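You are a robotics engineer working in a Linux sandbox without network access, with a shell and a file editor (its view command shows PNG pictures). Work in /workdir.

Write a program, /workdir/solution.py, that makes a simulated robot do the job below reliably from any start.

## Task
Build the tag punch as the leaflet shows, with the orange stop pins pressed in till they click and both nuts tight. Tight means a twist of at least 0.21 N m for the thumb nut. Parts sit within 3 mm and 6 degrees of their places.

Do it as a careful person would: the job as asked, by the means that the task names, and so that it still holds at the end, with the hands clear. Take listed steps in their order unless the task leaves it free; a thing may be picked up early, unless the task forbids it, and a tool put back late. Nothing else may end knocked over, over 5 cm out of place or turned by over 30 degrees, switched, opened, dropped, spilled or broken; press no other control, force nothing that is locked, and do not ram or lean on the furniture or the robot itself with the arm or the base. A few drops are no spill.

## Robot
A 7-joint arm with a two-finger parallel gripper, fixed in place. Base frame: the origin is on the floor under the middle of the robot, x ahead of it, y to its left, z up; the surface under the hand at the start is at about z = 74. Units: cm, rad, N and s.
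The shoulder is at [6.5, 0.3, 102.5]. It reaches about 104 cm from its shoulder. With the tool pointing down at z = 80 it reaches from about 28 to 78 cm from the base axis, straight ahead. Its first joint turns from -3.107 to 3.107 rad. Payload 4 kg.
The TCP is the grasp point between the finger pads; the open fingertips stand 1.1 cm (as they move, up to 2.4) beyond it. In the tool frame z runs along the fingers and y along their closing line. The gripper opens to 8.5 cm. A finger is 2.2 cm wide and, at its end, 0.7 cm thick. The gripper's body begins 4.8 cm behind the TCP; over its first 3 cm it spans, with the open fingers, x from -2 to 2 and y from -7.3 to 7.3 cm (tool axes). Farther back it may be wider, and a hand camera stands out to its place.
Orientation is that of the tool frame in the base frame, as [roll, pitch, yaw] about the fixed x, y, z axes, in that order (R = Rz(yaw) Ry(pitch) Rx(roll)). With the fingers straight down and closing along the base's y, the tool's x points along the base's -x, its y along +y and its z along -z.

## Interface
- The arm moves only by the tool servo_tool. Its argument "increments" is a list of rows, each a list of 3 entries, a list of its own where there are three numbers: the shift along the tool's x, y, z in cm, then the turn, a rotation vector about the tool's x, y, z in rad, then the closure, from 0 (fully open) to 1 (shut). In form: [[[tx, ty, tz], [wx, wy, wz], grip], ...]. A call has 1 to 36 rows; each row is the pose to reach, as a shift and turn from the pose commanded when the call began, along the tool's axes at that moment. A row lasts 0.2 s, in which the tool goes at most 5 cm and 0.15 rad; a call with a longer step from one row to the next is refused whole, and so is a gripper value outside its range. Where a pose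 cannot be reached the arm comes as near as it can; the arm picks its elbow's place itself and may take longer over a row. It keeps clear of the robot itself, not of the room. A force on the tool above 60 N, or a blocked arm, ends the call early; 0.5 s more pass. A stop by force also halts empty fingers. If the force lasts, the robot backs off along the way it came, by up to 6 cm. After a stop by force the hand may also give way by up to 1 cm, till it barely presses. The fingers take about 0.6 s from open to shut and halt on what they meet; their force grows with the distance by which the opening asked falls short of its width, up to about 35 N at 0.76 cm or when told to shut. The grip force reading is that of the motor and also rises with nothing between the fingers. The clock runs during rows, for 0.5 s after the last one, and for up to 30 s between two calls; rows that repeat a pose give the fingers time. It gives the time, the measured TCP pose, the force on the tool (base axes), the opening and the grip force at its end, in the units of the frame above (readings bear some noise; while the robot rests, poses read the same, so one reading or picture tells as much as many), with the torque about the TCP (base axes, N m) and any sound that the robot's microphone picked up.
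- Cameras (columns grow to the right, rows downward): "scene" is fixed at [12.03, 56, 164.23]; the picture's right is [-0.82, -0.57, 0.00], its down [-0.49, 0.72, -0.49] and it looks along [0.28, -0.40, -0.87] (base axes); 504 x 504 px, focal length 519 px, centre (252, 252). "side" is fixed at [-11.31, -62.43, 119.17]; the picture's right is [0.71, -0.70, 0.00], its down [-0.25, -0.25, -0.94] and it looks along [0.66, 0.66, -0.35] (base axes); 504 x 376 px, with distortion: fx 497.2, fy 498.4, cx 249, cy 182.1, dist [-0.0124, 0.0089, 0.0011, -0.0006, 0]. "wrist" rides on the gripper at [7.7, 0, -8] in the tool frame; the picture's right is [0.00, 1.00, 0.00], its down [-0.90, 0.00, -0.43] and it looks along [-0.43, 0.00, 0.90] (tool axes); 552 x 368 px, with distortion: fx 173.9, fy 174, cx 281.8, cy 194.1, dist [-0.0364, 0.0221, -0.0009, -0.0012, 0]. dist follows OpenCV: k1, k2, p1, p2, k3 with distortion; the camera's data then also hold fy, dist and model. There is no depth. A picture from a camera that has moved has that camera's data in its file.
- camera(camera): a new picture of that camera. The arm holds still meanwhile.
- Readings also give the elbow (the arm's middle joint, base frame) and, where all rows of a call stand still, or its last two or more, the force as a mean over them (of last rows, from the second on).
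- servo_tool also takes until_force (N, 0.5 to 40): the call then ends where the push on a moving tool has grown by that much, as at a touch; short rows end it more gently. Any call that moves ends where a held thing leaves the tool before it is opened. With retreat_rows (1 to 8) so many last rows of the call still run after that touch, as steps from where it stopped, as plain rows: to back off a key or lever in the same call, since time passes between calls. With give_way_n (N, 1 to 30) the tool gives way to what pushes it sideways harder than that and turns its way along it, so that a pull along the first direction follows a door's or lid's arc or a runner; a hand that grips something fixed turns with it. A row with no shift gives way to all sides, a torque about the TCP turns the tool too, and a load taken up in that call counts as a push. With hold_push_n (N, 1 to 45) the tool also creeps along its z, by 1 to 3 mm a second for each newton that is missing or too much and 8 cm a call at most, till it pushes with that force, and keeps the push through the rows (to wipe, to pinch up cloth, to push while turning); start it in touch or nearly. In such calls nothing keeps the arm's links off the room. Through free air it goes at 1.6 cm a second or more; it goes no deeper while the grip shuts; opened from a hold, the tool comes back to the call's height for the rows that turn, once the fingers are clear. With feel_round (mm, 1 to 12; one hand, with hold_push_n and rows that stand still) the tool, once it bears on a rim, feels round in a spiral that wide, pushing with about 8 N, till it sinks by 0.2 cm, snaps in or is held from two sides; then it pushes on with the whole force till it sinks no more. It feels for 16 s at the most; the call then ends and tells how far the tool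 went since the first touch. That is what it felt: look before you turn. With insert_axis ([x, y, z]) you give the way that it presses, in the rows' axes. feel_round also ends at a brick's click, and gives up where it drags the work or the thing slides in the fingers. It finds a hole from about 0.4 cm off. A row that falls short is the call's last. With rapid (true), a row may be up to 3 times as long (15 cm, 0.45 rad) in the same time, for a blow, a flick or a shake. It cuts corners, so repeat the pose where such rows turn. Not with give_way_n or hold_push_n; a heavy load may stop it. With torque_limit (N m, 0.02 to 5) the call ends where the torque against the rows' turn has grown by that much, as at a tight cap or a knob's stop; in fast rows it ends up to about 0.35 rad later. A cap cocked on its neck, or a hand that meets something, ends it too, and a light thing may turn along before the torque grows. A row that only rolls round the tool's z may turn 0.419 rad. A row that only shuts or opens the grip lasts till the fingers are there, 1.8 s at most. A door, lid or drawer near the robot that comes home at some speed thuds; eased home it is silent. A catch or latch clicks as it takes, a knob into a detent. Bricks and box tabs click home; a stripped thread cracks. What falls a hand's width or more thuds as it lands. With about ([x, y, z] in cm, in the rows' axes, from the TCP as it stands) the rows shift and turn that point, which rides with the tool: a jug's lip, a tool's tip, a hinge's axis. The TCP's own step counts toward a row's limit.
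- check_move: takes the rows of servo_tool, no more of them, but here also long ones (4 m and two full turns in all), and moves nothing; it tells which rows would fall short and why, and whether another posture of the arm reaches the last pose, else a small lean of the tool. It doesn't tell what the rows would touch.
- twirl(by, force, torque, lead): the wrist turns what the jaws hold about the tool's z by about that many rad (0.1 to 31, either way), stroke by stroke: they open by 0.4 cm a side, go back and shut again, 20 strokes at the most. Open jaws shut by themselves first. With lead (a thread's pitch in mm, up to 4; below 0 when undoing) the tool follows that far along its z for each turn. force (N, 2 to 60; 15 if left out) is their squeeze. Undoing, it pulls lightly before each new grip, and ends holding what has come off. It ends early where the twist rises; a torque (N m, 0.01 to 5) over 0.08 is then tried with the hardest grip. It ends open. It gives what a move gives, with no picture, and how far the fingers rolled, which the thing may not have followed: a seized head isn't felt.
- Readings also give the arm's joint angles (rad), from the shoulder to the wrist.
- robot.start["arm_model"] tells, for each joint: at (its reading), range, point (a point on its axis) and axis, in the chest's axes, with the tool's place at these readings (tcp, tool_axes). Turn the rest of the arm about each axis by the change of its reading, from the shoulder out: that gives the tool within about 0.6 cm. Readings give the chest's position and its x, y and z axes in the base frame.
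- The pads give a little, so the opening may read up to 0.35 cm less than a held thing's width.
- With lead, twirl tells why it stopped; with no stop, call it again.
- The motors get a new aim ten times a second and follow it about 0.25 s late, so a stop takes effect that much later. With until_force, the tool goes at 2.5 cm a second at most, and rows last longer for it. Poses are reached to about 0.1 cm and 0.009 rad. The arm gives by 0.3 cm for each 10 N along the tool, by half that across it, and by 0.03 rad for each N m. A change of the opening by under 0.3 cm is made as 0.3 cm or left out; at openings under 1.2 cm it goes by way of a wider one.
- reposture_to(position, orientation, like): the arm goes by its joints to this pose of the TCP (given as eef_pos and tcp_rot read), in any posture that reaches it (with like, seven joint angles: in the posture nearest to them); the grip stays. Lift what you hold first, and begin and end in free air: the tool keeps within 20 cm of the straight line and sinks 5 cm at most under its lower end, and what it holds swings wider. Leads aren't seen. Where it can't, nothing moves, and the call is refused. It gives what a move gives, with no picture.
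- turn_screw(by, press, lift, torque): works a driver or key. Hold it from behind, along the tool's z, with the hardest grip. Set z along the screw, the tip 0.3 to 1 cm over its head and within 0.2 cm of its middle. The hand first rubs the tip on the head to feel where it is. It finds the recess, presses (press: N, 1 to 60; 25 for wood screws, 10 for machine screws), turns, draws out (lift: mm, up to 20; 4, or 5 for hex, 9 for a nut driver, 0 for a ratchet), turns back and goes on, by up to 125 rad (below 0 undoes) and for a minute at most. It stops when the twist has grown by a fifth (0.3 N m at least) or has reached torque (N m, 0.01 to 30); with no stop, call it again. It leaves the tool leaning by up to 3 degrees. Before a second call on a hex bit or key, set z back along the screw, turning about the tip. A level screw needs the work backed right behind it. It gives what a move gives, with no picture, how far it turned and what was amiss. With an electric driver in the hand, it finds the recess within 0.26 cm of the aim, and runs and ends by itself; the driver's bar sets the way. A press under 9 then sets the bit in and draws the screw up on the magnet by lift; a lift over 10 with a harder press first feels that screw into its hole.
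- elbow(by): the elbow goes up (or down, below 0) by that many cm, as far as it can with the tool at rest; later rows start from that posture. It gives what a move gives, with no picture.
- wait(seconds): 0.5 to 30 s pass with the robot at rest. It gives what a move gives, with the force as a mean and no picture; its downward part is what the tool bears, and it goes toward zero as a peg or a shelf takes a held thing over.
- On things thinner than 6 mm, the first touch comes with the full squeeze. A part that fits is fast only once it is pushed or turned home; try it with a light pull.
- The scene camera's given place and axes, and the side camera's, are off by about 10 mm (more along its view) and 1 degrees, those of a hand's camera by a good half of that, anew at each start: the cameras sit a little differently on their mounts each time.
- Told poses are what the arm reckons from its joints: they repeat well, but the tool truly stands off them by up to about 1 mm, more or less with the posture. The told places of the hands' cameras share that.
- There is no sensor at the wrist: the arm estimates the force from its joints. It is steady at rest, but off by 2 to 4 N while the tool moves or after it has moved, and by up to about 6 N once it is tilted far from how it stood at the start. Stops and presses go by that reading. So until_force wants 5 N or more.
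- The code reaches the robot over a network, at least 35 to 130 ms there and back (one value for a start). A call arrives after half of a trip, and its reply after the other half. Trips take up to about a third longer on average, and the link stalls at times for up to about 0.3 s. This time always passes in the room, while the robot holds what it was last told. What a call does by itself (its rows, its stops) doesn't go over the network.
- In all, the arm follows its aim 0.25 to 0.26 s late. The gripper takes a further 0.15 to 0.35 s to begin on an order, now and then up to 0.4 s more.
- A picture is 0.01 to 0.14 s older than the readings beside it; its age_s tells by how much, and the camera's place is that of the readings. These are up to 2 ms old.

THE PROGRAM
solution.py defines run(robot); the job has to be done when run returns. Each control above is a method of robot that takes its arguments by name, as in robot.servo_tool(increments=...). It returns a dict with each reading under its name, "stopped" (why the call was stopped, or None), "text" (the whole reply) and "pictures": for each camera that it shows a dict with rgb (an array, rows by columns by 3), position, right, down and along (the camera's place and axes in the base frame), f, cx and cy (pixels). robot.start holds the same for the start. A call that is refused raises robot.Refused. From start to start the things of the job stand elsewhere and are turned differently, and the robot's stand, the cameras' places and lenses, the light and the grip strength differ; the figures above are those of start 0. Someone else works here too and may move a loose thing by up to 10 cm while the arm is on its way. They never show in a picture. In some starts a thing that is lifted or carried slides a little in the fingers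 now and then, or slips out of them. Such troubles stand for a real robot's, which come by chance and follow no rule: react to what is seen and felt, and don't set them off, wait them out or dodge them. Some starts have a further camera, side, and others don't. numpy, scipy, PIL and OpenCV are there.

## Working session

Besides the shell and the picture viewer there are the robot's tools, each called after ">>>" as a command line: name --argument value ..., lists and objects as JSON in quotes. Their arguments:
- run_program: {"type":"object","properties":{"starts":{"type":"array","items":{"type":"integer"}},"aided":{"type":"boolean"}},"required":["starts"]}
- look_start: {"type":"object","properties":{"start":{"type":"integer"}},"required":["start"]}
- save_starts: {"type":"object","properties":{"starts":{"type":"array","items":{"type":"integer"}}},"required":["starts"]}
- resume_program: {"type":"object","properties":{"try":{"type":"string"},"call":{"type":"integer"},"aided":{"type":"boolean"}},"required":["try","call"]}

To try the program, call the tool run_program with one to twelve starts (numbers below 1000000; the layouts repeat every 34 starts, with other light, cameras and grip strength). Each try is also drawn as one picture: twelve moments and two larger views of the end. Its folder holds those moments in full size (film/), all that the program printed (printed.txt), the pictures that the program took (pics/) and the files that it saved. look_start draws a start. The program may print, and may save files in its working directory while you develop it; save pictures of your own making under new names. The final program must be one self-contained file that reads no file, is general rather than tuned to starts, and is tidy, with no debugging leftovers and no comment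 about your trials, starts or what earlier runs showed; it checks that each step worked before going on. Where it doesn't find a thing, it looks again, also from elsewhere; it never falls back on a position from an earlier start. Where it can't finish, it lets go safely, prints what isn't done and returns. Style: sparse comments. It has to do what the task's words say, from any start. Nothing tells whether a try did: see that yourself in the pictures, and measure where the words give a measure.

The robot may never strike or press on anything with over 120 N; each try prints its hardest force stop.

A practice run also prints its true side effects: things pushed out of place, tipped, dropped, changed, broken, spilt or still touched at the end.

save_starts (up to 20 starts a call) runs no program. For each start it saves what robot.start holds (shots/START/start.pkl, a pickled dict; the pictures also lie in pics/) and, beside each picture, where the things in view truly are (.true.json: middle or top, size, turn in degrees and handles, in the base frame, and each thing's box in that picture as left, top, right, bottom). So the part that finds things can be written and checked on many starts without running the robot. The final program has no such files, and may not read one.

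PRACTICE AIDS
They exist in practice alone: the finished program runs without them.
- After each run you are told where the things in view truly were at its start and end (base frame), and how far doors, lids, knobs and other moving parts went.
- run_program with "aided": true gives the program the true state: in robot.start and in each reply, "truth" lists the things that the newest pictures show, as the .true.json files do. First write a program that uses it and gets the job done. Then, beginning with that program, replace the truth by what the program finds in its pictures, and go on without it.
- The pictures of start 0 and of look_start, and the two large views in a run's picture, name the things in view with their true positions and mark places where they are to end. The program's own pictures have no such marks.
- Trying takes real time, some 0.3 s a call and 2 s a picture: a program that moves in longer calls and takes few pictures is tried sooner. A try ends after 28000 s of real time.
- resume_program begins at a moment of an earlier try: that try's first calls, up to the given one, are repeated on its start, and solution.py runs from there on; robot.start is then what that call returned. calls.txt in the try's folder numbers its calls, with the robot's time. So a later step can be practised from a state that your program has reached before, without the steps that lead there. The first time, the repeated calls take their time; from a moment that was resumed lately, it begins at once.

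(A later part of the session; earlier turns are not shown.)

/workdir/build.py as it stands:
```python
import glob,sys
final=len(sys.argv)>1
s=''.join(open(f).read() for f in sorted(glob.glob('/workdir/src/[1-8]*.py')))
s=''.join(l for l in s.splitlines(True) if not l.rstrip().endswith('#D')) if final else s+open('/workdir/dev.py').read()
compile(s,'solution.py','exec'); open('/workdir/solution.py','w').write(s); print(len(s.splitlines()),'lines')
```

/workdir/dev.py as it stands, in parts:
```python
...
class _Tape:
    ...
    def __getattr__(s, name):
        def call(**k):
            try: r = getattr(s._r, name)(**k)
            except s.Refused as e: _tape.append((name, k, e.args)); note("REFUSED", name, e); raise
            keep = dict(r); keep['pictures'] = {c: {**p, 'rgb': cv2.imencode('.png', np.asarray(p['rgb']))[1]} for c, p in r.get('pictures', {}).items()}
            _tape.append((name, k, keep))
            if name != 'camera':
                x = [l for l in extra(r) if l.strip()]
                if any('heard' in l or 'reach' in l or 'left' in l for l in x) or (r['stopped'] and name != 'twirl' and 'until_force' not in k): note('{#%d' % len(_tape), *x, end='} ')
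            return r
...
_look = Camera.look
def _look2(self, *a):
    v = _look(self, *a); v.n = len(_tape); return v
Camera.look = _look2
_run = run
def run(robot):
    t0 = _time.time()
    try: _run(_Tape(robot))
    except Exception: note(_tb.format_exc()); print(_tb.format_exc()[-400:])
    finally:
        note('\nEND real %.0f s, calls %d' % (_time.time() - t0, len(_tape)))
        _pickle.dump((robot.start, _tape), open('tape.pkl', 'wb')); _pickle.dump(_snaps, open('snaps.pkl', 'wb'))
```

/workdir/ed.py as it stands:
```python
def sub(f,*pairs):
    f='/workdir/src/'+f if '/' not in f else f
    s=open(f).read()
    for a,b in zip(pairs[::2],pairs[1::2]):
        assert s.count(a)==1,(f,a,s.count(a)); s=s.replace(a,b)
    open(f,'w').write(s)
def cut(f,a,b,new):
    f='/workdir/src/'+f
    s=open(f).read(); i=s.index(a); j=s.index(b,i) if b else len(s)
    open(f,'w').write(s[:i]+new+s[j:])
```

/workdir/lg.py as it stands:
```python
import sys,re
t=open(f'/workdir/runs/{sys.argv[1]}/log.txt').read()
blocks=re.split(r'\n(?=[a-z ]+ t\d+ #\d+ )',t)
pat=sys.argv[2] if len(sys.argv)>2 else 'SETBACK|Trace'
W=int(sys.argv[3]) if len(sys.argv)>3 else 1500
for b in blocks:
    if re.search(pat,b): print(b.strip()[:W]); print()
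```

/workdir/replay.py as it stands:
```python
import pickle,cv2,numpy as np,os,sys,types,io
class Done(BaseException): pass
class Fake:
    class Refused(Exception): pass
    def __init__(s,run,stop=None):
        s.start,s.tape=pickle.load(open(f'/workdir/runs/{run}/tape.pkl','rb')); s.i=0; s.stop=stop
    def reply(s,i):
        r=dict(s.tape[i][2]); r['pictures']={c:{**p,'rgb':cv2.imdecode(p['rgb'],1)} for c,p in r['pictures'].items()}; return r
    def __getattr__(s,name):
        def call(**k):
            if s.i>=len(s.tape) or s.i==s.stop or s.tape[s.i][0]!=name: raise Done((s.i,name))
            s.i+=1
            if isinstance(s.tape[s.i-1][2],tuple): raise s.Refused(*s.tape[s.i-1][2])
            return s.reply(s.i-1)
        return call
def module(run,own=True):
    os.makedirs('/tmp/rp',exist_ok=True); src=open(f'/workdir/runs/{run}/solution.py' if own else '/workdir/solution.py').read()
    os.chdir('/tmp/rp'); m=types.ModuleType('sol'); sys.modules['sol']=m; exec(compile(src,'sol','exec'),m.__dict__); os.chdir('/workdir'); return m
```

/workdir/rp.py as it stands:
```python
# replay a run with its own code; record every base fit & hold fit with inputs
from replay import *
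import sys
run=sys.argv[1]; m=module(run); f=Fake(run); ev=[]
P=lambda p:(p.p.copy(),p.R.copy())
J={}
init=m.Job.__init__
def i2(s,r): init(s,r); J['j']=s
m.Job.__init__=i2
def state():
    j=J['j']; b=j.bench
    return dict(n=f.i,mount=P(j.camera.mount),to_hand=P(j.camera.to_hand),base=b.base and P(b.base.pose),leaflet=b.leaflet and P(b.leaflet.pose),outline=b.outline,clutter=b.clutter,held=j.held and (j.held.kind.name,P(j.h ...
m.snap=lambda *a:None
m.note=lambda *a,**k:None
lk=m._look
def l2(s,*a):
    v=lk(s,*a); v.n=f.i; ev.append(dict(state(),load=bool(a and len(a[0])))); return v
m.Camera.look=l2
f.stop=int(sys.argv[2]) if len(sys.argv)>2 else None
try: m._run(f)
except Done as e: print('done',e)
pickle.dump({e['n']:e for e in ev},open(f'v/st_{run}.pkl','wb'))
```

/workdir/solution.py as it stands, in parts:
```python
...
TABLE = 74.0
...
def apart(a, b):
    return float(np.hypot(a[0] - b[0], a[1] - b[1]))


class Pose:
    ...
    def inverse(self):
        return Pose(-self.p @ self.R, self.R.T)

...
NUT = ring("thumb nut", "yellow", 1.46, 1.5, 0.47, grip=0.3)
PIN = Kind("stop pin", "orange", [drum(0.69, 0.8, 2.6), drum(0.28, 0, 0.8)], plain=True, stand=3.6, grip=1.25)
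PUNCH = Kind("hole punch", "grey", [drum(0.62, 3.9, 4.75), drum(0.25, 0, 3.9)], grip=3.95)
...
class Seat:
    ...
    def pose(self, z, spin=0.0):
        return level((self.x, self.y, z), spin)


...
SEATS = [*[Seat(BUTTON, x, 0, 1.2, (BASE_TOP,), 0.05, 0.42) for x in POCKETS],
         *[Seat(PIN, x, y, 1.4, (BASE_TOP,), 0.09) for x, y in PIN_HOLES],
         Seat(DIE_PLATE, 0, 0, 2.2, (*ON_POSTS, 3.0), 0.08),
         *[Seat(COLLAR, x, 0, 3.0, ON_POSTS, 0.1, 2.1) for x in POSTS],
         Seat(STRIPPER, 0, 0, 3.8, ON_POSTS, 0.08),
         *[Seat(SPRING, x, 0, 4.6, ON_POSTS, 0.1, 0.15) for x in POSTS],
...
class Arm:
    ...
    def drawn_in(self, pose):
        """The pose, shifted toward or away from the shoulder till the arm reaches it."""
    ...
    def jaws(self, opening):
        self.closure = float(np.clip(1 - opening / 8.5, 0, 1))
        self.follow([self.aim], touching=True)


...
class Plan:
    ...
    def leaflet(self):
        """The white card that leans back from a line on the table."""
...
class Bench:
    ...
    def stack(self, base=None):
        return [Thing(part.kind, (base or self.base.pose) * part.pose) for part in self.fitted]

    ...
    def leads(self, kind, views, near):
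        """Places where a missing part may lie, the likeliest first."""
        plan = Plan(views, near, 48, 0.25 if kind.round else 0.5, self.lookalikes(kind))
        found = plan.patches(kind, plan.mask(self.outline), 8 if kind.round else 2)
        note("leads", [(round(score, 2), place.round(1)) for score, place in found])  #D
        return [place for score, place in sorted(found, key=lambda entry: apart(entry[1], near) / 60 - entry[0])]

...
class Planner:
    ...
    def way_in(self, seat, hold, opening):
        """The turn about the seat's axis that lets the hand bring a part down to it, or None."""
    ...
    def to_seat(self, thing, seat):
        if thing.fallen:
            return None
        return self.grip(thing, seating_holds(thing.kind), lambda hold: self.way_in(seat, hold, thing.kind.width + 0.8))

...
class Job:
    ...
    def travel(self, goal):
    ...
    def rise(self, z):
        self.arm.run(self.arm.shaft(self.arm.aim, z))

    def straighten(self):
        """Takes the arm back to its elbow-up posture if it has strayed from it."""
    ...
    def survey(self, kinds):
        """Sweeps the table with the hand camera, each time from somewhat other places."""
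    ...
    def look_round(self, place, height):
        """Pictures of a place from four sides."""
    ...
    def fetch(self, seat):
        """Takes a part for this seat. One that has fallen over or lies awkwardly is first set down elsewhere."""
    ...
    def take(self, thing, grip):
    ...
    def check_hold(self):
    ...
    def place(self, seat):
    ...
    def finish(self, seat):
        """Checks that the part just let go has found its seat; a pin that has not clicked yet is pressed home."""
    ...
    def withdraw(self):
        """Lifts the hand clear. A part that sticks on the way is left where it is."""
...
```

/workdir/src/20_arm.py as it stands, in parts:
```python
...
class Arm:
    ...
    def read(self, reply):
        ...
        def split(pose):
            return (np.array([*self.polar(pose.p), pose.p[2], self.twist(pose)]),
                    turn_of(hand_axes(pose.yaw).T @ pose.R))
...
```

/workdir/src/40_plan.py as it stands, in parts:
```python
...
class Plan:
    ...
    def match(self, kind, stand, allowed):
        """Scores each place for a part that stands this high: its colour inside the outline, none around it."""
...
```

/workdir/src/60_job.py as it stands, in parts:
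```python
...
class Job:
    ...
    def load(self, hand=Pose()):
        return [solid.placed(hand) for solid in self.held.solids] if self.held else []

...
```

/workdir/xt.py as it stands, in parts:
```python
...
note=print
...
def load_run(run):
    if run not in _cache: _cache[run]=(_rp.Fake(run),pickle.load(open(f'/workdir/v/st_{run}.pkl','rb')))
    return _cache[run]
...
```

View /workdir/v/o.png

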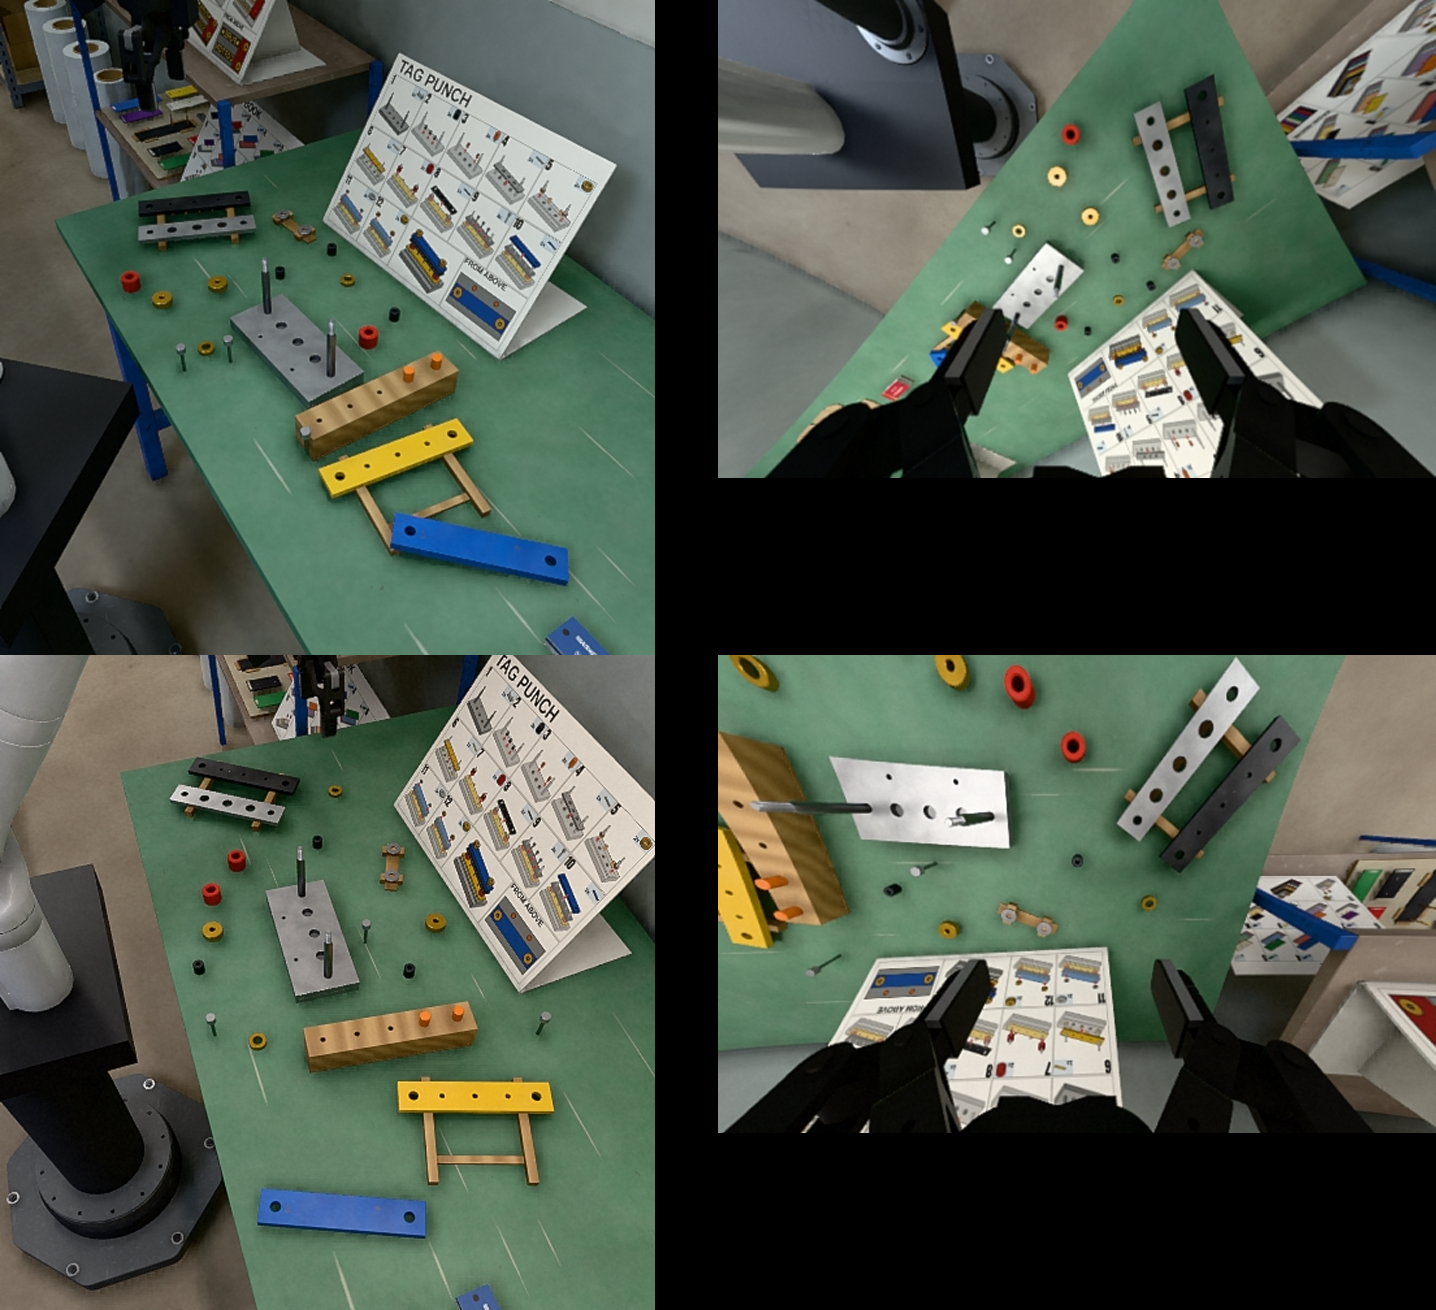

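```bash
cd /workdir && cat > st.py <<'E'
import sys,re,glob,numpy as np,collections
np.set_printoptions(precision=2,suppress=True,linewidth=200)
D=collections.defaultdict(lambda:collections.defaultdict(list))
for f in sorted(sum([glob.glob(f'runs/{r}_start*/log.txt') for r in sys.argv[1:]],[])):
    s=f.split('/')[1]
    for b in re.split(r'\n(?=[a-z ]+ t\d+ #\d+ )',open(f).read()):
        m=re.match(r'\s*([a-z ]+) t\d+',b)
        if not m or m[1]=='tighten': continue
        k=m[1]; num=lambda x:[float(v) for v in re.findall(r'-?\d+\.?\d*',x)]
        for h in re.findall(r'hold\[(.*?\| .*?\] \S+)\]',b): D[k]['hold'].append((s,num(h)))
        if s!='022_start14':
          for h in re.findall(r'seen\[(.*?\])\]',b): D[k]['seen'].append((s,num(h)))
        p=re.findall(r'\((-?\d+\.\d) (-?\d+\.\d) (-?\d+\.\d) F',b)
        if p: D[k]['pecks'].append((s,len(p)))
        for h in re.findall(r'twist \S+ \[(\S+) \[.*?\]\] \[(\S+) \[.*?\]\] \[(\S+) \[.*?\]\] open',b): D[k]['refit'].append((s,[float(x) for x in h]))
for k,d in D.items():
    print('==',k,'pecks',dict(sorted(collections.Counter(n for _,n in d['pecks']).items())),'refit min',np.min([v for _,v in d['refit']],0))
    a=np.array([v for _,v in d['seen']]); print('  seen sup',np.percentile(a[:,0],[0,10,50]),'shade',np.percentile(a[:,1],[0,10,50]),'dz',np.percentile(a[:,4],[0,10,50,90,100]))
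    a=np.array([v for _,v in d['hold']]); print('  hold sup',np.percentile(a[:,0],[0,10,50]),'gain',np.percentile(a[:,7]-a[:,0],[10,50,90,100]),'dz',np.percentile(a[:,10],[0,10,50,90,100]),'ang',np.percentile(a[:,11],[0,10,50,90,100]))
E
python3 st.py 022; grep -h -A12 "^tighten" runs/022_start1/log.txt | cut -c1-200
```

```text
== die button pecks {1: 24, 2: 2, 3: 2, 8: 1, 11: 1} refit min [0.78 0.72 0.54]
  seen sup [0.41 0.48 0.76] shade [1. 1. 1.] dz [-0.11 -0.08 -0.05  0.02  0.06]
  hold sup [0.24 0.34 0.43] gain [-0.    0.02  0.16  0.24] dz [-0.34 -0.2  -0.09 -0.02  0.1 ] ang [-0.08 -0.06  0.02  0.06  0.08]
== stop pin pecks {1: 20} refit min [0.73 0.68 0.59]
  seen sup [0.57 0.75 0.81] shade [0.86 0.97 1.  ] dz [-0.14 -0.13 -0.08 -0.01  0.  ]
  hold sup [0.48 0.7  0.79] gain [-0.03  0.    0.05  0.18] dz [-0.08 -0.05 -0.04  0.06  0.29] ang [-0.04 -0.    0.01  0.03  0.04]
== die plate pecks {3: 9} refit min [0.98 0.97 0.95]
  seen sup [0.73 0.75 0.78] shade [0.73 0.76 0.82] dz [-0.04 -0.02  0.01  0.02  0.04]
  hold sup [0.82 0.84 0.88] gain [-0.    0.    0.04  0.1 ] dz [0.01 0.01 0.02 0.03 0.05] ang [ 0. -0.  0.  0.  0.]
== spacer collar pecks {2: 20} refit min [0.95 0.92 0.88]
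  seen sup [0.64 0.67 0.78] shade [0.29 0.5  0.97] dz [-0.12 -0.11 -0.01  0.1   0.73]
  hold sup [0.6  0.75 0.86] gain [-0.02  0.02  0.07  0.11] dz [-0.3  -0.04 -0.01  0.04  0.07] ang [-0.04 -0.03 -0.02  0.    0.03]
== stripper plate pecks {2: 9} refit min [1.   0.94 0.89]
  seen sup [0.96 0.97 1.  ] shade [0.98 0.99 0.99] dz [-0.04 -0.03 -0.02  0.02  0.03]
  hold sup [0.85 0.87 0.92] gain [-0.01  0.03  0.09  0.11] dz [0.   0.   0.03 0.06 0.07] ang [-0.01 -0.    0.    0.    0.  ]
== rubber spring pecks {2: 18} refit min [0.62 0.71 0.62]
  seen sup [0.61 0.63 0.65] shade [0.92 0.96 0.98] dz [-0.03 -0.03  0.01  0.07  0.14]
  hold sup [0.59 0.6  0.72] gain [-0.02  0.02  0.07  0.09] dz [-0.25 -0.08 -0.04  0.01  0.03] ang [-0.01  0.01  0.02  0.03  0.05]
== punch plate pecks {2: 9} refit min [0.73 0.73 0.69]
  seen sup [0.7  0.74 0.88] shade [0.89 0.96 0.99] dz [-0.01 -0.    0.01  0.03  0.04]
  hold sup [0.57 0.71 0.8 ] gain [-0.01  0.01  0.09  0.16] dz [-0.03 -0.02 -0.01  0.1   0.12] ang [-0.01 -0.    0.    0.01  0.01]
== hole punch pecks {2: 18, 3: 5, 4: 1, 6: 1, 9: 1} refit min [0.77 0.71 0.63]
  seen sup [0.61 0.97 1.  ] shade [0.06 0.76 0.82] dz [-0.15 -0.12 -0.06  0.02  0.06]
  hold sup [0.6  0.8  0.86] gain [-0.01  0.02  0.07  0.17] dz [-0.14 -0.09 -0.03  0.03  0.07] ang [-0.01  0.    0.    0.01  0.06]
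== head plate pecks {2: 8} refit min [0.9  0.84 0.77]
  seen sup [0.84 0.85 0.89] shade [1. 1. 1.] dz [-0.05 -0.03 -0.01  0.01  0.05]
  hold sup [0.66 0.68 0.81] gain [0.   0.13 0.21 0.22] dz [-0.33 -0.09  0.08  0.14  0.18] ang [-0.03 -0.02 -0.01  0.    0.  ]
== washer pecks {1: 15, 2: 1} refit min [1.   0.93 0.82]
  seen sup [0.69 0.71 0.83] shade [0.   0.16 0.6 ] dz [-0.14 -0.13 -0.07  0.03  0.04]
  hold sup [0.71 0.76 0.82] gain [-0.01  0.    0.06  0.08] dz [-0.05 -0.04  0.02  0.07  0.09] ang [-0.03 -0.02  0.    0.03  0.07]
== thumb nut pecks {1: 15, 3: 1} refit min [0.97 0.86 0.78]
  seen sup [0.66 0.68 0.83] shade [0.02 0.1  0.92] dz [-0.06 -0.06  0.01  0.07  0.09]
  hold sup [0.73 0.76 0.85] gain [-0.02  0.03  0.14  0.21] dz [-0.18 -0.1  -0.01  0.04  0.11] ang [-0.02 -0.01  0.01  0.04  0.05]
tighten t730 #517 base[1.00 [ 0.01 -0.01] -0.002] seen[0.74 0.97 [0.01 0.02 0.06]] twirl(12.0 z10.96 None) [ 1.4  0.7  0.6  1.6 -0.4  1.  -2.5]
base[1.00 [-0.02 -0.  ] 0.004] seen[0.74 0.97 [0.01 0.02 0.06]] twirl(12.0 z10.83 None) [ 1.1  0.6  0.6  1.7 -0.4  0.9 -2.2]
base[1.00 [ 0.02 -0.03] -0.002] seen[0.71 0.97 [0.   0.02 0.05]] twirl(24.0 z10.61 None) [ 1.4  0.7  0.6  1.6 -0.4  1.  -2.5]
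base[1.00 [0.   0.02] 0.002] seen[0.66 0.97 [0.   0.02 0.07]] twirl(24.0 z10.67 None) [ 1.1  0.6  0.6  1.7 -0.4  1.  -2.2]
base[1.00 [-0.01  0.  ] -0.001] seen[0.72 0.98 [-0.    0.02  0.08]] twirl(36.0 z10.35 None) [ 1.4  0.7  0.6  1.6 -0.4  1.  -2.5]
base[1.00 [-0.02 -0.02] -0.001] seen[0.69 0.98 [0.   0.02 0.05]] twirl(36.0 z10.43 None) [ 1.1  0.6  0.6  1.7 -0.4  1.  -2.2]
base[1.00 [0.   0.01] -0.001] seen[0.62 0.95 [0.   0.02 0.06]] twirl(39.5 z10.31 the twist at the wrist rose to the torque asked for) [ 1.2  0.6  0.2  1.6 -0.1  0.9 -1. ]
base[1.00 [0.02 0.01] 0.002] seen[0.76 0.94 [-0.01  0.02  0.06]] twirl(38.7 z10.29 the twist at the wrist rose to the torque asked for) [ 1.1  0.6  0.5  1.7 -0.3  0.9 -1.6]
base[1.00 [-0.01  0.01] -0.003] seen[0.58 0.95 [ 0.    0.01 -0.  ]] twirl(39.8 z10.34 the twist at the wrist rose to the torque asked for) [ 1.1  0.6  0.   1.6 -0.   0.9 -0.5]
base[1.00 [-0.   -0.02] 0.002] seen[0.75 0.95 [-0.01  0.02 -0.01]] twirl(39.0 z10.35 the twist at the wrist rose to the torque asked for) [ 0.8  0.6  0.   1.7 -0.   0.9 -0.3]

END real 3784 s, calls 608
```

```bash
cd /workdir && cat tp.py; python3 lg.py 022_start14 'stripper plate t|thumb nut t' 900 | cut -c1-330 | tail -32; python3 - <<'E'
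import pickle,glob
for r in sorted(glob.glob('runs/02[12]_start*')):
    st,tape=pickle.load(open(r+'/tape.pkl','rb')); g=None; prev=None
    for i,(n,k,x) in enumerate(tape):
        if isinstance(x,tuple): continue
        if n=='servo_tool' and len(k['increments'])==1 and x['gripper_force']>15: g=x
        if x['stopped'] and 'left the tool' in x['stopped']: print(r,i+1,'dt %.1f'%(x['t']-g['t']),'call from %.1f'%(prev['t']-g['t']),x['stopped'][:20],'at',x['eef_pos'],'from',g['eef_pos'],'open',g['opening'],x['opening'],'thud' in x['text'])
        prev=x
E
```

```text
import sys,pickle,numpy as np
st,tape=pickle.load(open(f'/workdir/runs/{sys.argv[1]}/tape.pkl','rb'))
for i in range(int(sys.argv[2])-1,int(sys.argv[3])):
    n,k,r=tape[i]
    if isinstance(r,tuple): print(i+1,n,r); continue
    if n=='camera': print(i+1,'camera'); continue
    o={a:(len(b) if a=='increments' else b) for a,b in k.items() if a!='camera'}
    print(i+1,n[:6],o.get('increments',''),'U' if 'until_force' in o else '','t%.1f'%r['t'],r['eef_pos'],'F',np.round(r['wrist_force'],1).tolist(),'op',r['opening'],'gf',r['gripper_force'],(r['stopped'] or '')[:50],*[l for l in r['text'].split('\n') if l.startswith('heard')])
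  search at [ 66.  -24.8  75.5] #311
   made out 0.93 [ 65.6 -25.2  75.4] -> 0.87 [ 66.07 -24.83  75.59] [0. 0. 1.]
at [ 66.1 -24.8  75.2] lean 0.0/0.0 along 0.0 gap 0.70 twist 0.2 [1.00 [ 0.   -0.02  0.04]] [0.94 [ 0.02  0.08 -0.01]] [0.94 [-0.   -0.04  0.01]] open 4.0 held [-0.09  0.    0.04]
  spin 3.14 twist 1.4 hold[0.96 [0.06 0.03 0.01] [-0.003  0.001 -0.   ] | 0.97 [0.06 0.02 0.04] -0.00] base[0.93 [-0.04  0.04] 0.001] (0.4 -0.1 -3.1 F

thumb nut t823 #553 at [59.7 22.9 74. ] lean 0.0/0.0 along 0.0 gap 0.70 twist 0.4 [1.00 [ 0.03 -0.03 -0.  ]] [0.88 [0.01 0.01 0.  ]] [0.88 [-0.02 -0.02  0.  ]] open 2.99 held [-0.02  0.    0.05]
  spin 1.57 twist -0.3 {#564 heard: thud stopped in row 10: the held thing left the tool; the commanded pose is now the measured one} 
  SETBACK #565 the thumb nut slipped out of the fingers ['mean force: [1.02, -0.27, -0.51]']

thumb nut t840 #565 base [0.93, 0.93] [59.125  7.054 74.001] -1.58
   pin block 0.93;   thumb nut 1.00 0.99;clutter 955
base[0.91 [-0.    0.03] -0.001] mount [ 0.953 -0.154  0.083] [-0.    -0.005  0.009]
seen[0.36 0.00 [-0.   -0.    0.01]] 
  SETBACK #598 the thumb nut is not in its seat []

thumb nut t900 #598 base [0.93, 0.91] [59.114  7.049 73.985] -1.579
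   pin block 0.93;   thumb nut 0.98 0.94;clutter 1005
base[0.91 [-0.    0.04] -0.001] mount [ 0.953 -0.154  0.083] [-0.    -0.005  0.009]
leads [(0.85, array([39. , 19. , 75.3])), (0.73, array([58.7,  2.2, 77.8])), (0.65, array([58.7, 10.5, 77.8])), (0.63, array([58.2,  6.5, 77.8])), (0.6, array([59. , 15.5, 76.3])), (0.59, array([56. , 19.2, 75.3])), (0.56, array([59.5, -0.8, 75.8])), (0.52, array([59.2,  4.2, 76.8]))]

  search at [56.  19.4 74.7] #630
   made out 0.87 [55.9 19.1 74.6] -> 0.89 [56.08 19.37 74.74] [-0.  0.  1.]
   made out 0.38 [59.4 15.5 73.6] -> -1.05 [59.37 15.52 74.75] [0. 0. 1.]
   made out 0.34 [55.9 19.1 75. ] -> 0.33 [56.31 19.7  75.31] [-0.38 -0.73  0.57]
   made out 0.19 [57.7 12.4 73.6] -> -1.05 [57.72 12.37 74.75] [0. 0. 1.]

  search at [38.9 19.2 74.7] #638
   made out 0.94 [38.8 18.9 74.6

thumb nut t1017 #668 at [38.9 19.1 74. ] lean 0.0/0.0 along 0.0 gap 0.70 twist -0.0 [0.97 [0.02 0.02 0.  ]] [0.94 [-0.01 -0.01  0.  ]] [0.80 [-0.04 -0.03  0.  ]] open 2.96 held [-0.05  0.   -0.03]
  spin 1.57 twist 0.0 hold[0.94 [-0.01  0.05  0.  ] [0.004 0.002 0.   ] | 0.94 [0.01 0.04 0.01] 0.00] base[1.00 [0.01 0.  ] 0.000] (0.1 -0.1 -2.9 F-1)->11.07 F[-1. -2. -1.] seen[0.81 0.93 [-0.    0.01  0.06]]

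runs/021_start14 450 dt 2.6 call from 2.0 stopped in row 1: th at [71.29, 24.79, 81.62] from [71.26, 24.76, 77.61] open 2.4 0.0 False
runs/021_start3 297 dt 19.2 call from 17.7 stopped in row 6: th at [31.66, 79.47, 90.72] from [49.85, 37.1, 81.66] open 2.76 2.37 False
runs/021_start3 367 dt 147.4 call from 145.2 stopped in row 7: th at [31.89, 75.86, 90.76] from [49.85, 37.1, 81.66] open 2.76 2.19 True
runs/021_start3 699 dt 31.8 call from 30.5 stopped in row 3: th at [45.06, 43.61, 86.8] from [45.43, 43.59, 86.09] open 3.99 2.97 False
runs/021_start7 87 dt 1.8 call from 0.0 stopped in row 7: th at [40.6, 62.12, 80.84] from [40.58, 62.12, 77.27] open 1.6 0.0 FalseTraceback (most recent call last):
  File "<stdin>", line 7, in <module>
KeyError: 't'
```

```bash
cd /workdir && python3 - <<'E'
from ed import sub
sub('dev.py','''            try: r = getattr(s._r, name)(**k)
''','''            inj = False
            if name == 'servo_tool' and _drop[0] is not None and len(k['increments']) > 1:
                rows = k['increments']
                if _drop[0] < len(rows):
                    n = _drop[0]; g = max(0, 1 - (_J[0].arm.opening + 1.6) / 8.5)
                    k = dict(increments=rows[:n] + [[a, b, g] for a, b, _ in rows[n:n + 3]]); _drop[0] = None; inj = True
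                else: _drop[0] -= len(rows)
            try: r = getattr(s._r, name)(**k)
''')
sub('dev.py','''            keep = dict(r);''','''            if inj: r = dict(r); r['stopped'] = 'injected drop'; r['text'] += '\\nleft: injected'; _J[0].arm.closure = g
            keep = dict(r);''')
sub('dev.py','''    v = _look(self, *a); v.n = len(_tape); return v
''','''    v = _look(self, *a); v.n = len(_tape); j = _J[0]; b = j.bench; P = lambda p: (p.p.copy(), p.R.copy())
    _states[v.n] = dict(mount=P(j.camera.mount), to_hand=P(j.camera.to_hand), base=b.base and P(b.base.pose), leaflet=b.leaflet and P(b.leaflet.pose), outline=b.outline, clutter=b.clutter, held=j.held and (j.held.kind.name, P(j.held.pose)), opening=j.arm.opening, fitted=[(t.kind.name, P(t.pose)) for t in b.fitted], loose=[(t.kind.name, P(t.pose)) for t in b.loose])
    return v
_states = {}; _J = [None]; _drop = [None]; _init = Job.__init__
def _init2(s, r): _J[0] = s; _init(s, r)
Job.__init__ = _init2
''')
sub('dev.py',"_pickle.dump(_snaps, open('snaps.pkl', 'wb'))","_pickle.dump(_snaps, open('snaps.pkl', 'wb')); _pickle.dump(_states, open('states.pkl', 'wb'))")
sub('xt.py',"pickle.load(open(f'/workdir/v/st_{run}.pkl','rb'))","pickle.load(open((glob.glob(f'/workdir/runs/{run}/states.pkl')+[f'/workdir/v/st_{run}.pkl'])[0],'rb'))")
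open('build.py','w').write('''import glob,sys
mode=sys.argv[1] if len(sys.argv)>1 else ''
s=''.join(open(f).read() for f in sorted(glob.glob('/workdir/src/[1-8]*.py')))
if mode=='final': s=''.join(l for l in s.splitlines(True) if not l.rstrip().endswith('#D'))
else: s+=open('/workdir/dev.py').read()+(open(f'/workdir/dev_{mode}.py').read() if mode else '')
compile(s,'solution.py','exec'); open('/workdir/solution.py','w').write(s); print(len(s.splitlines()),'lines')
''')
E
cat > dev_collect.py <<'E'

def _run(robot):
    rng = np.random.default_rng(int(abs(robot.start['joint angles'][0] * 1e3 + robot.start['pictures']['scene']['position'][0] * 1e2)))
    job = Job(robot); bench = job.bench; out = dict(drops=[], close=[])
    job.survey([s.kind for s in SEATS]); out['first'] = [v.n for v in job.views]
    stage = int(rng.choice([0, 0, 3, 6, 9, 12]))
    try:
        for seat in SEATS[:stage]:
            job.fetch(seat); job.place(seat); job.finish(seat)
    except Setback as e:
        note('stage', e); job.withdraw()
    rest = SEATS[len(bench.fitted):]
    want = [s for s in rest if rng.random() < (.8 if s.kind in (PUNCH, PIN) else .55 if s.kind.round else .25)]
    for seat in rng.permutation(want)[:10]:
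        things = [t for t in bench.loose if t.kind is seat.kind]
        if not things: continue
        thing = things[int(rng.integers(len(things)))]
        grip = job.planner.to_seat(thing, seat)
        if not grip: continue
        n = int(rng.integers(3, 24)); note('\n' + seat.kind.name, 'drop after', n, end=' ')
        line = job.arm.line
        def armed(goal, step=2.5, **k):
            if job.held and step == .6: _drop[0] = n
            return line(goal, step, **k)
        job.arm.line = armed
        try:
            job.straighten(); job.take(thing, grip)
            spin = job.planner.way_in(seat, job.held.pose, 3) or 0
            job.travel(job.arm.drawn_in(bench.base.pose * seat.pose(13.6 if seat.gates[0] > 3 else 6, spin) * job.held.pose.inverse()))
            job.arm.jaws(seat.kind.width + 1.6); job.check_hold()
        except Setback as e:
            note(e)
        job.arm.line = line; _drop[0] = None; job.held = None
        out['drops'].append((seat.kind.name, thing.middle, job.arm.pose.p, len(_tape)))
        job.arm.aim = job.arm.pose; job.rise(TABLE + 17)
    job.arm.jaws(8.5)
    known = list(bench.loose); clutter = bench.clutter
    job.survey([s.kind for s in rest]); out['second'] = [v.n for v in job.views]
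    truth = {}
    for v in job.views:
        for t in _tape[v.n - 1][2].get('truth') or []:
            truth[t['name'], tuple(np.round(t['centre']))] = t
    out['truth'] = list(truth.values()); out['known'] = [(t.kind.name, (t.pose.p, t.pose.R)) for t in known]
    _pickle.dump(out, open('collect.pkl', 'wb'))
    names = {d[0] for d in out['drops']}
    for t in truth.values():
        c = np.array(t['centre'])
        if t['name'] in names and c[2] > 73 and all(apart(c, k.middle) > .6 for k in known + bench.stack() if k.kind.name == t['name']):
            try: out['close'].append((t, [v.n for v in job.look_round(c, 9)]))
            except Setback as e: note(e)
    _pickle.dump(out, open('collect.pkl', 'wb'))
    print(stage, len(out['drops']), len(out['close']))
E
python3 build.py collect; ls runs | grep -v 02[012] | tail -5; python3 - <<'E'
import pickle
st,tape=pickle.load(open('/workdir/runs/021_start5/tape.pkl','rb'))
r=[x for n,k,x in tape if n=='camera'][3]
print(r.keys()); print(type(r['truth']), len(r['truth'])); print(r['truth'][:2] if isinstance(r['truth'],list) else r['truth'])
print([ (len(x['truth']), sorted({t['name'] for t in x['truth']})) for n,k,x in tape if n=='camera'][14:18])
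E
(for s in 15 20 17; do python3 rp.py 022_start$s; done > v/rp.txt 2>&1 &)
```

```text
1610 lines
019_start3
019_start4
019_start5
019_start6
019_start8
dict_keys(['stopped', 'text', 'taken', 'truth', 'pictures'])
<class 'list'> 16
[{'name': 'punch base', 'centre': [20.4, 46.2, 80.1], 'size': [20.0, 9.2, 12.1], 'yaw': -40.0, 'tilt': 0, 'foot_top_z': [74.0, 86.1]}, {'name': 'die plate', 'centre': [5.2, 61.5, 75.6], 'size': [19.4, 4.0, 0.8], 'yaw': 33.0, 'tilt': 0, 'foot_top_z': [75.2, 76.0]}]
[(16, ['die button', 'die plate', 'head plate', 'hole punch', 'punch base', 'punch plate', 'rubber spring', 'spacer collar', 'stripper plate', 'washer']), (16, ['die button', 'die plate', 'head plate', 'hole punch', 'punch base', 'punch plate', 'rubber spring', 'spacer collar', 'stripper plate', 'washer']), (16, ['die button', 'die plate', 'head plate', 'hole punch', 'punch base', 'punch plate', 'rubber spring', 'spacer collar', 'stripper plate', 'washer']), (16, ['die button', 'die plate', 'head plate', 'hole punch', 'punch base', 'punch plate', 'rubber spring', 'spacer collar', 'stripper plate', 'washer'])]Traceback (most recent call last):
  File "<stdin>", line 2, in <module>
  File "/workdir/ed.py", line 3, in sub
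    s=open(f).read()
      ~~~~^^^
FileNotFoundError: [Errno 2] No such file or directory: '/workdir/src/dev.py'
```

```bash
cd /workdir && python3 - <<'E'
from ed import sub
sub('../dev.py','''            try: r = getattr(s._r, name)(**k)
''','''            inj = False
            if name == 'servo_tool' and _drop[0] is not None and len(k['increments']) > 1:
                rows = k['increments']
                if _drop[0] < len(rows):
                    n = _drop[0]; g = max(0, 1 - (_J[0].arm.opening + 1.6) / 8.5)
                    k = dict(increments=rows[:n] + [[a, b, g] for a, b, _ in (rows + rows[-1:] * 2)[n:n + 3]]); _drop[0] = None; inj = True
                else: _drop[0] -= len(rows)
            try: r = getattr(s._r, name)(**k)
''')
sub('../dev.py','''            keep = dict(r);''','''            if inj: r = dict(r); r['stopped'] = 'injected drop'; r['text'] += '\\nleft: injected'; _J[0].arm.closure = g
            keep = dict(r);''')
sub('../dev.py','''    v = _look(self, *a); v.n = len(_tape); return v
''','''    v = _look(self, *a); v.n = len(_tape); j = _J[0]; b = j.bench; P = lambda p: (p.p.copy(), p.R.copy())
    _states[v.n] = dict(mount=P(j.camera.mount), to_hand=P(j.camera.to_hand), base=b.base and P(b.base.pose), leaflet=b.leaflet and P(b.leaflet.pose), outline=b.outline, clutter=b.clutter, held=j.held and (j.held.kind.name, P(j.held.pose)), opening=j.arm.opening, fitted=[(t.kind.name, P(t.pose)) for t in b.fitted], loose=[(t.kind.name, P(t.pose)) for t in b.loose])
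    return v
_states = {}; _J = [None]; _drop = [None]; _init = Job.__init__
def _init2(s, r): _J[0] = s; _init(s, r)
Job.__init__ = _init2
''')
sub('../dev.py',"_pickle.dump(_snaps, open('snaps.pkl', 'wb'))","_pickle.dump(_snaps, open('snaps.pkl', 'wb')); _pickle.dump(_states, open('states.pkl', 'wb'))")
sub('../xt.py',"pickle.load(open(f'/workdir/v/st_{run}.pkl','rb'))","pickle.load(open((glob.glob(f'/workdir/runs/{run}/states.pkl')+[f'/workdir/v/st_{run}.pkl'])[0],'rb'))")
open('build.py','w').write('''import glob,sys
mode=sys.argv[1] if len(sys.argv)>1 else ''
s=''.join(open(f).read() for f in sorted(glob.glob('/workdir/src/[1-8]*.py')))
if mode=='final': s=''.join(l for l in s.splitlines(True) if not l.rstrip().endswith('#D'))
else: s+=open('/workdir/dev.py').read()+(open(f'/workdir/dev_{mode}.py').read() if mode else '')
compile(s,'solution.py','exec'); open('/workdir/solution.py','w').write(s); print(len(s.splitlines()),'lines')
''')
sub('../dev_collect.py','''    _pickle.dump(out, open('collect.pkl', 'wb'))
    print(''','''    for kind in (PIN, NUT):
        count = sum(d[0] == kind.name for d in out['drops'])
        if count:
            bench.loose = [t for t in bench.loose if t.kind is not kind] + [t for t in known if t.kind is kind]
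            for c in bench.leads(kind, job.views, bench.base.middle)[:count]:
                try: out['close'].append((dict(name=kind.name, centre=list(c), tilt=-1), [v.n for v in job.look_round(c, 9)]))
                except Setback as e: note(e)
    _pickle.dump(out, open('collect.pkl', 'wb'))
    print(''')
E
python3 build.py collect
```

```text
1610 lines
Traceback (most recent call last):
  File "<stdin>", line 2, in <module>
  File "/workdir/ed.py", line 3, in sub
    s=open(f).read()
      ~~~~^^^
FileNotFoundError: [Errno 2] No such file or directory: '../dev.py'
```

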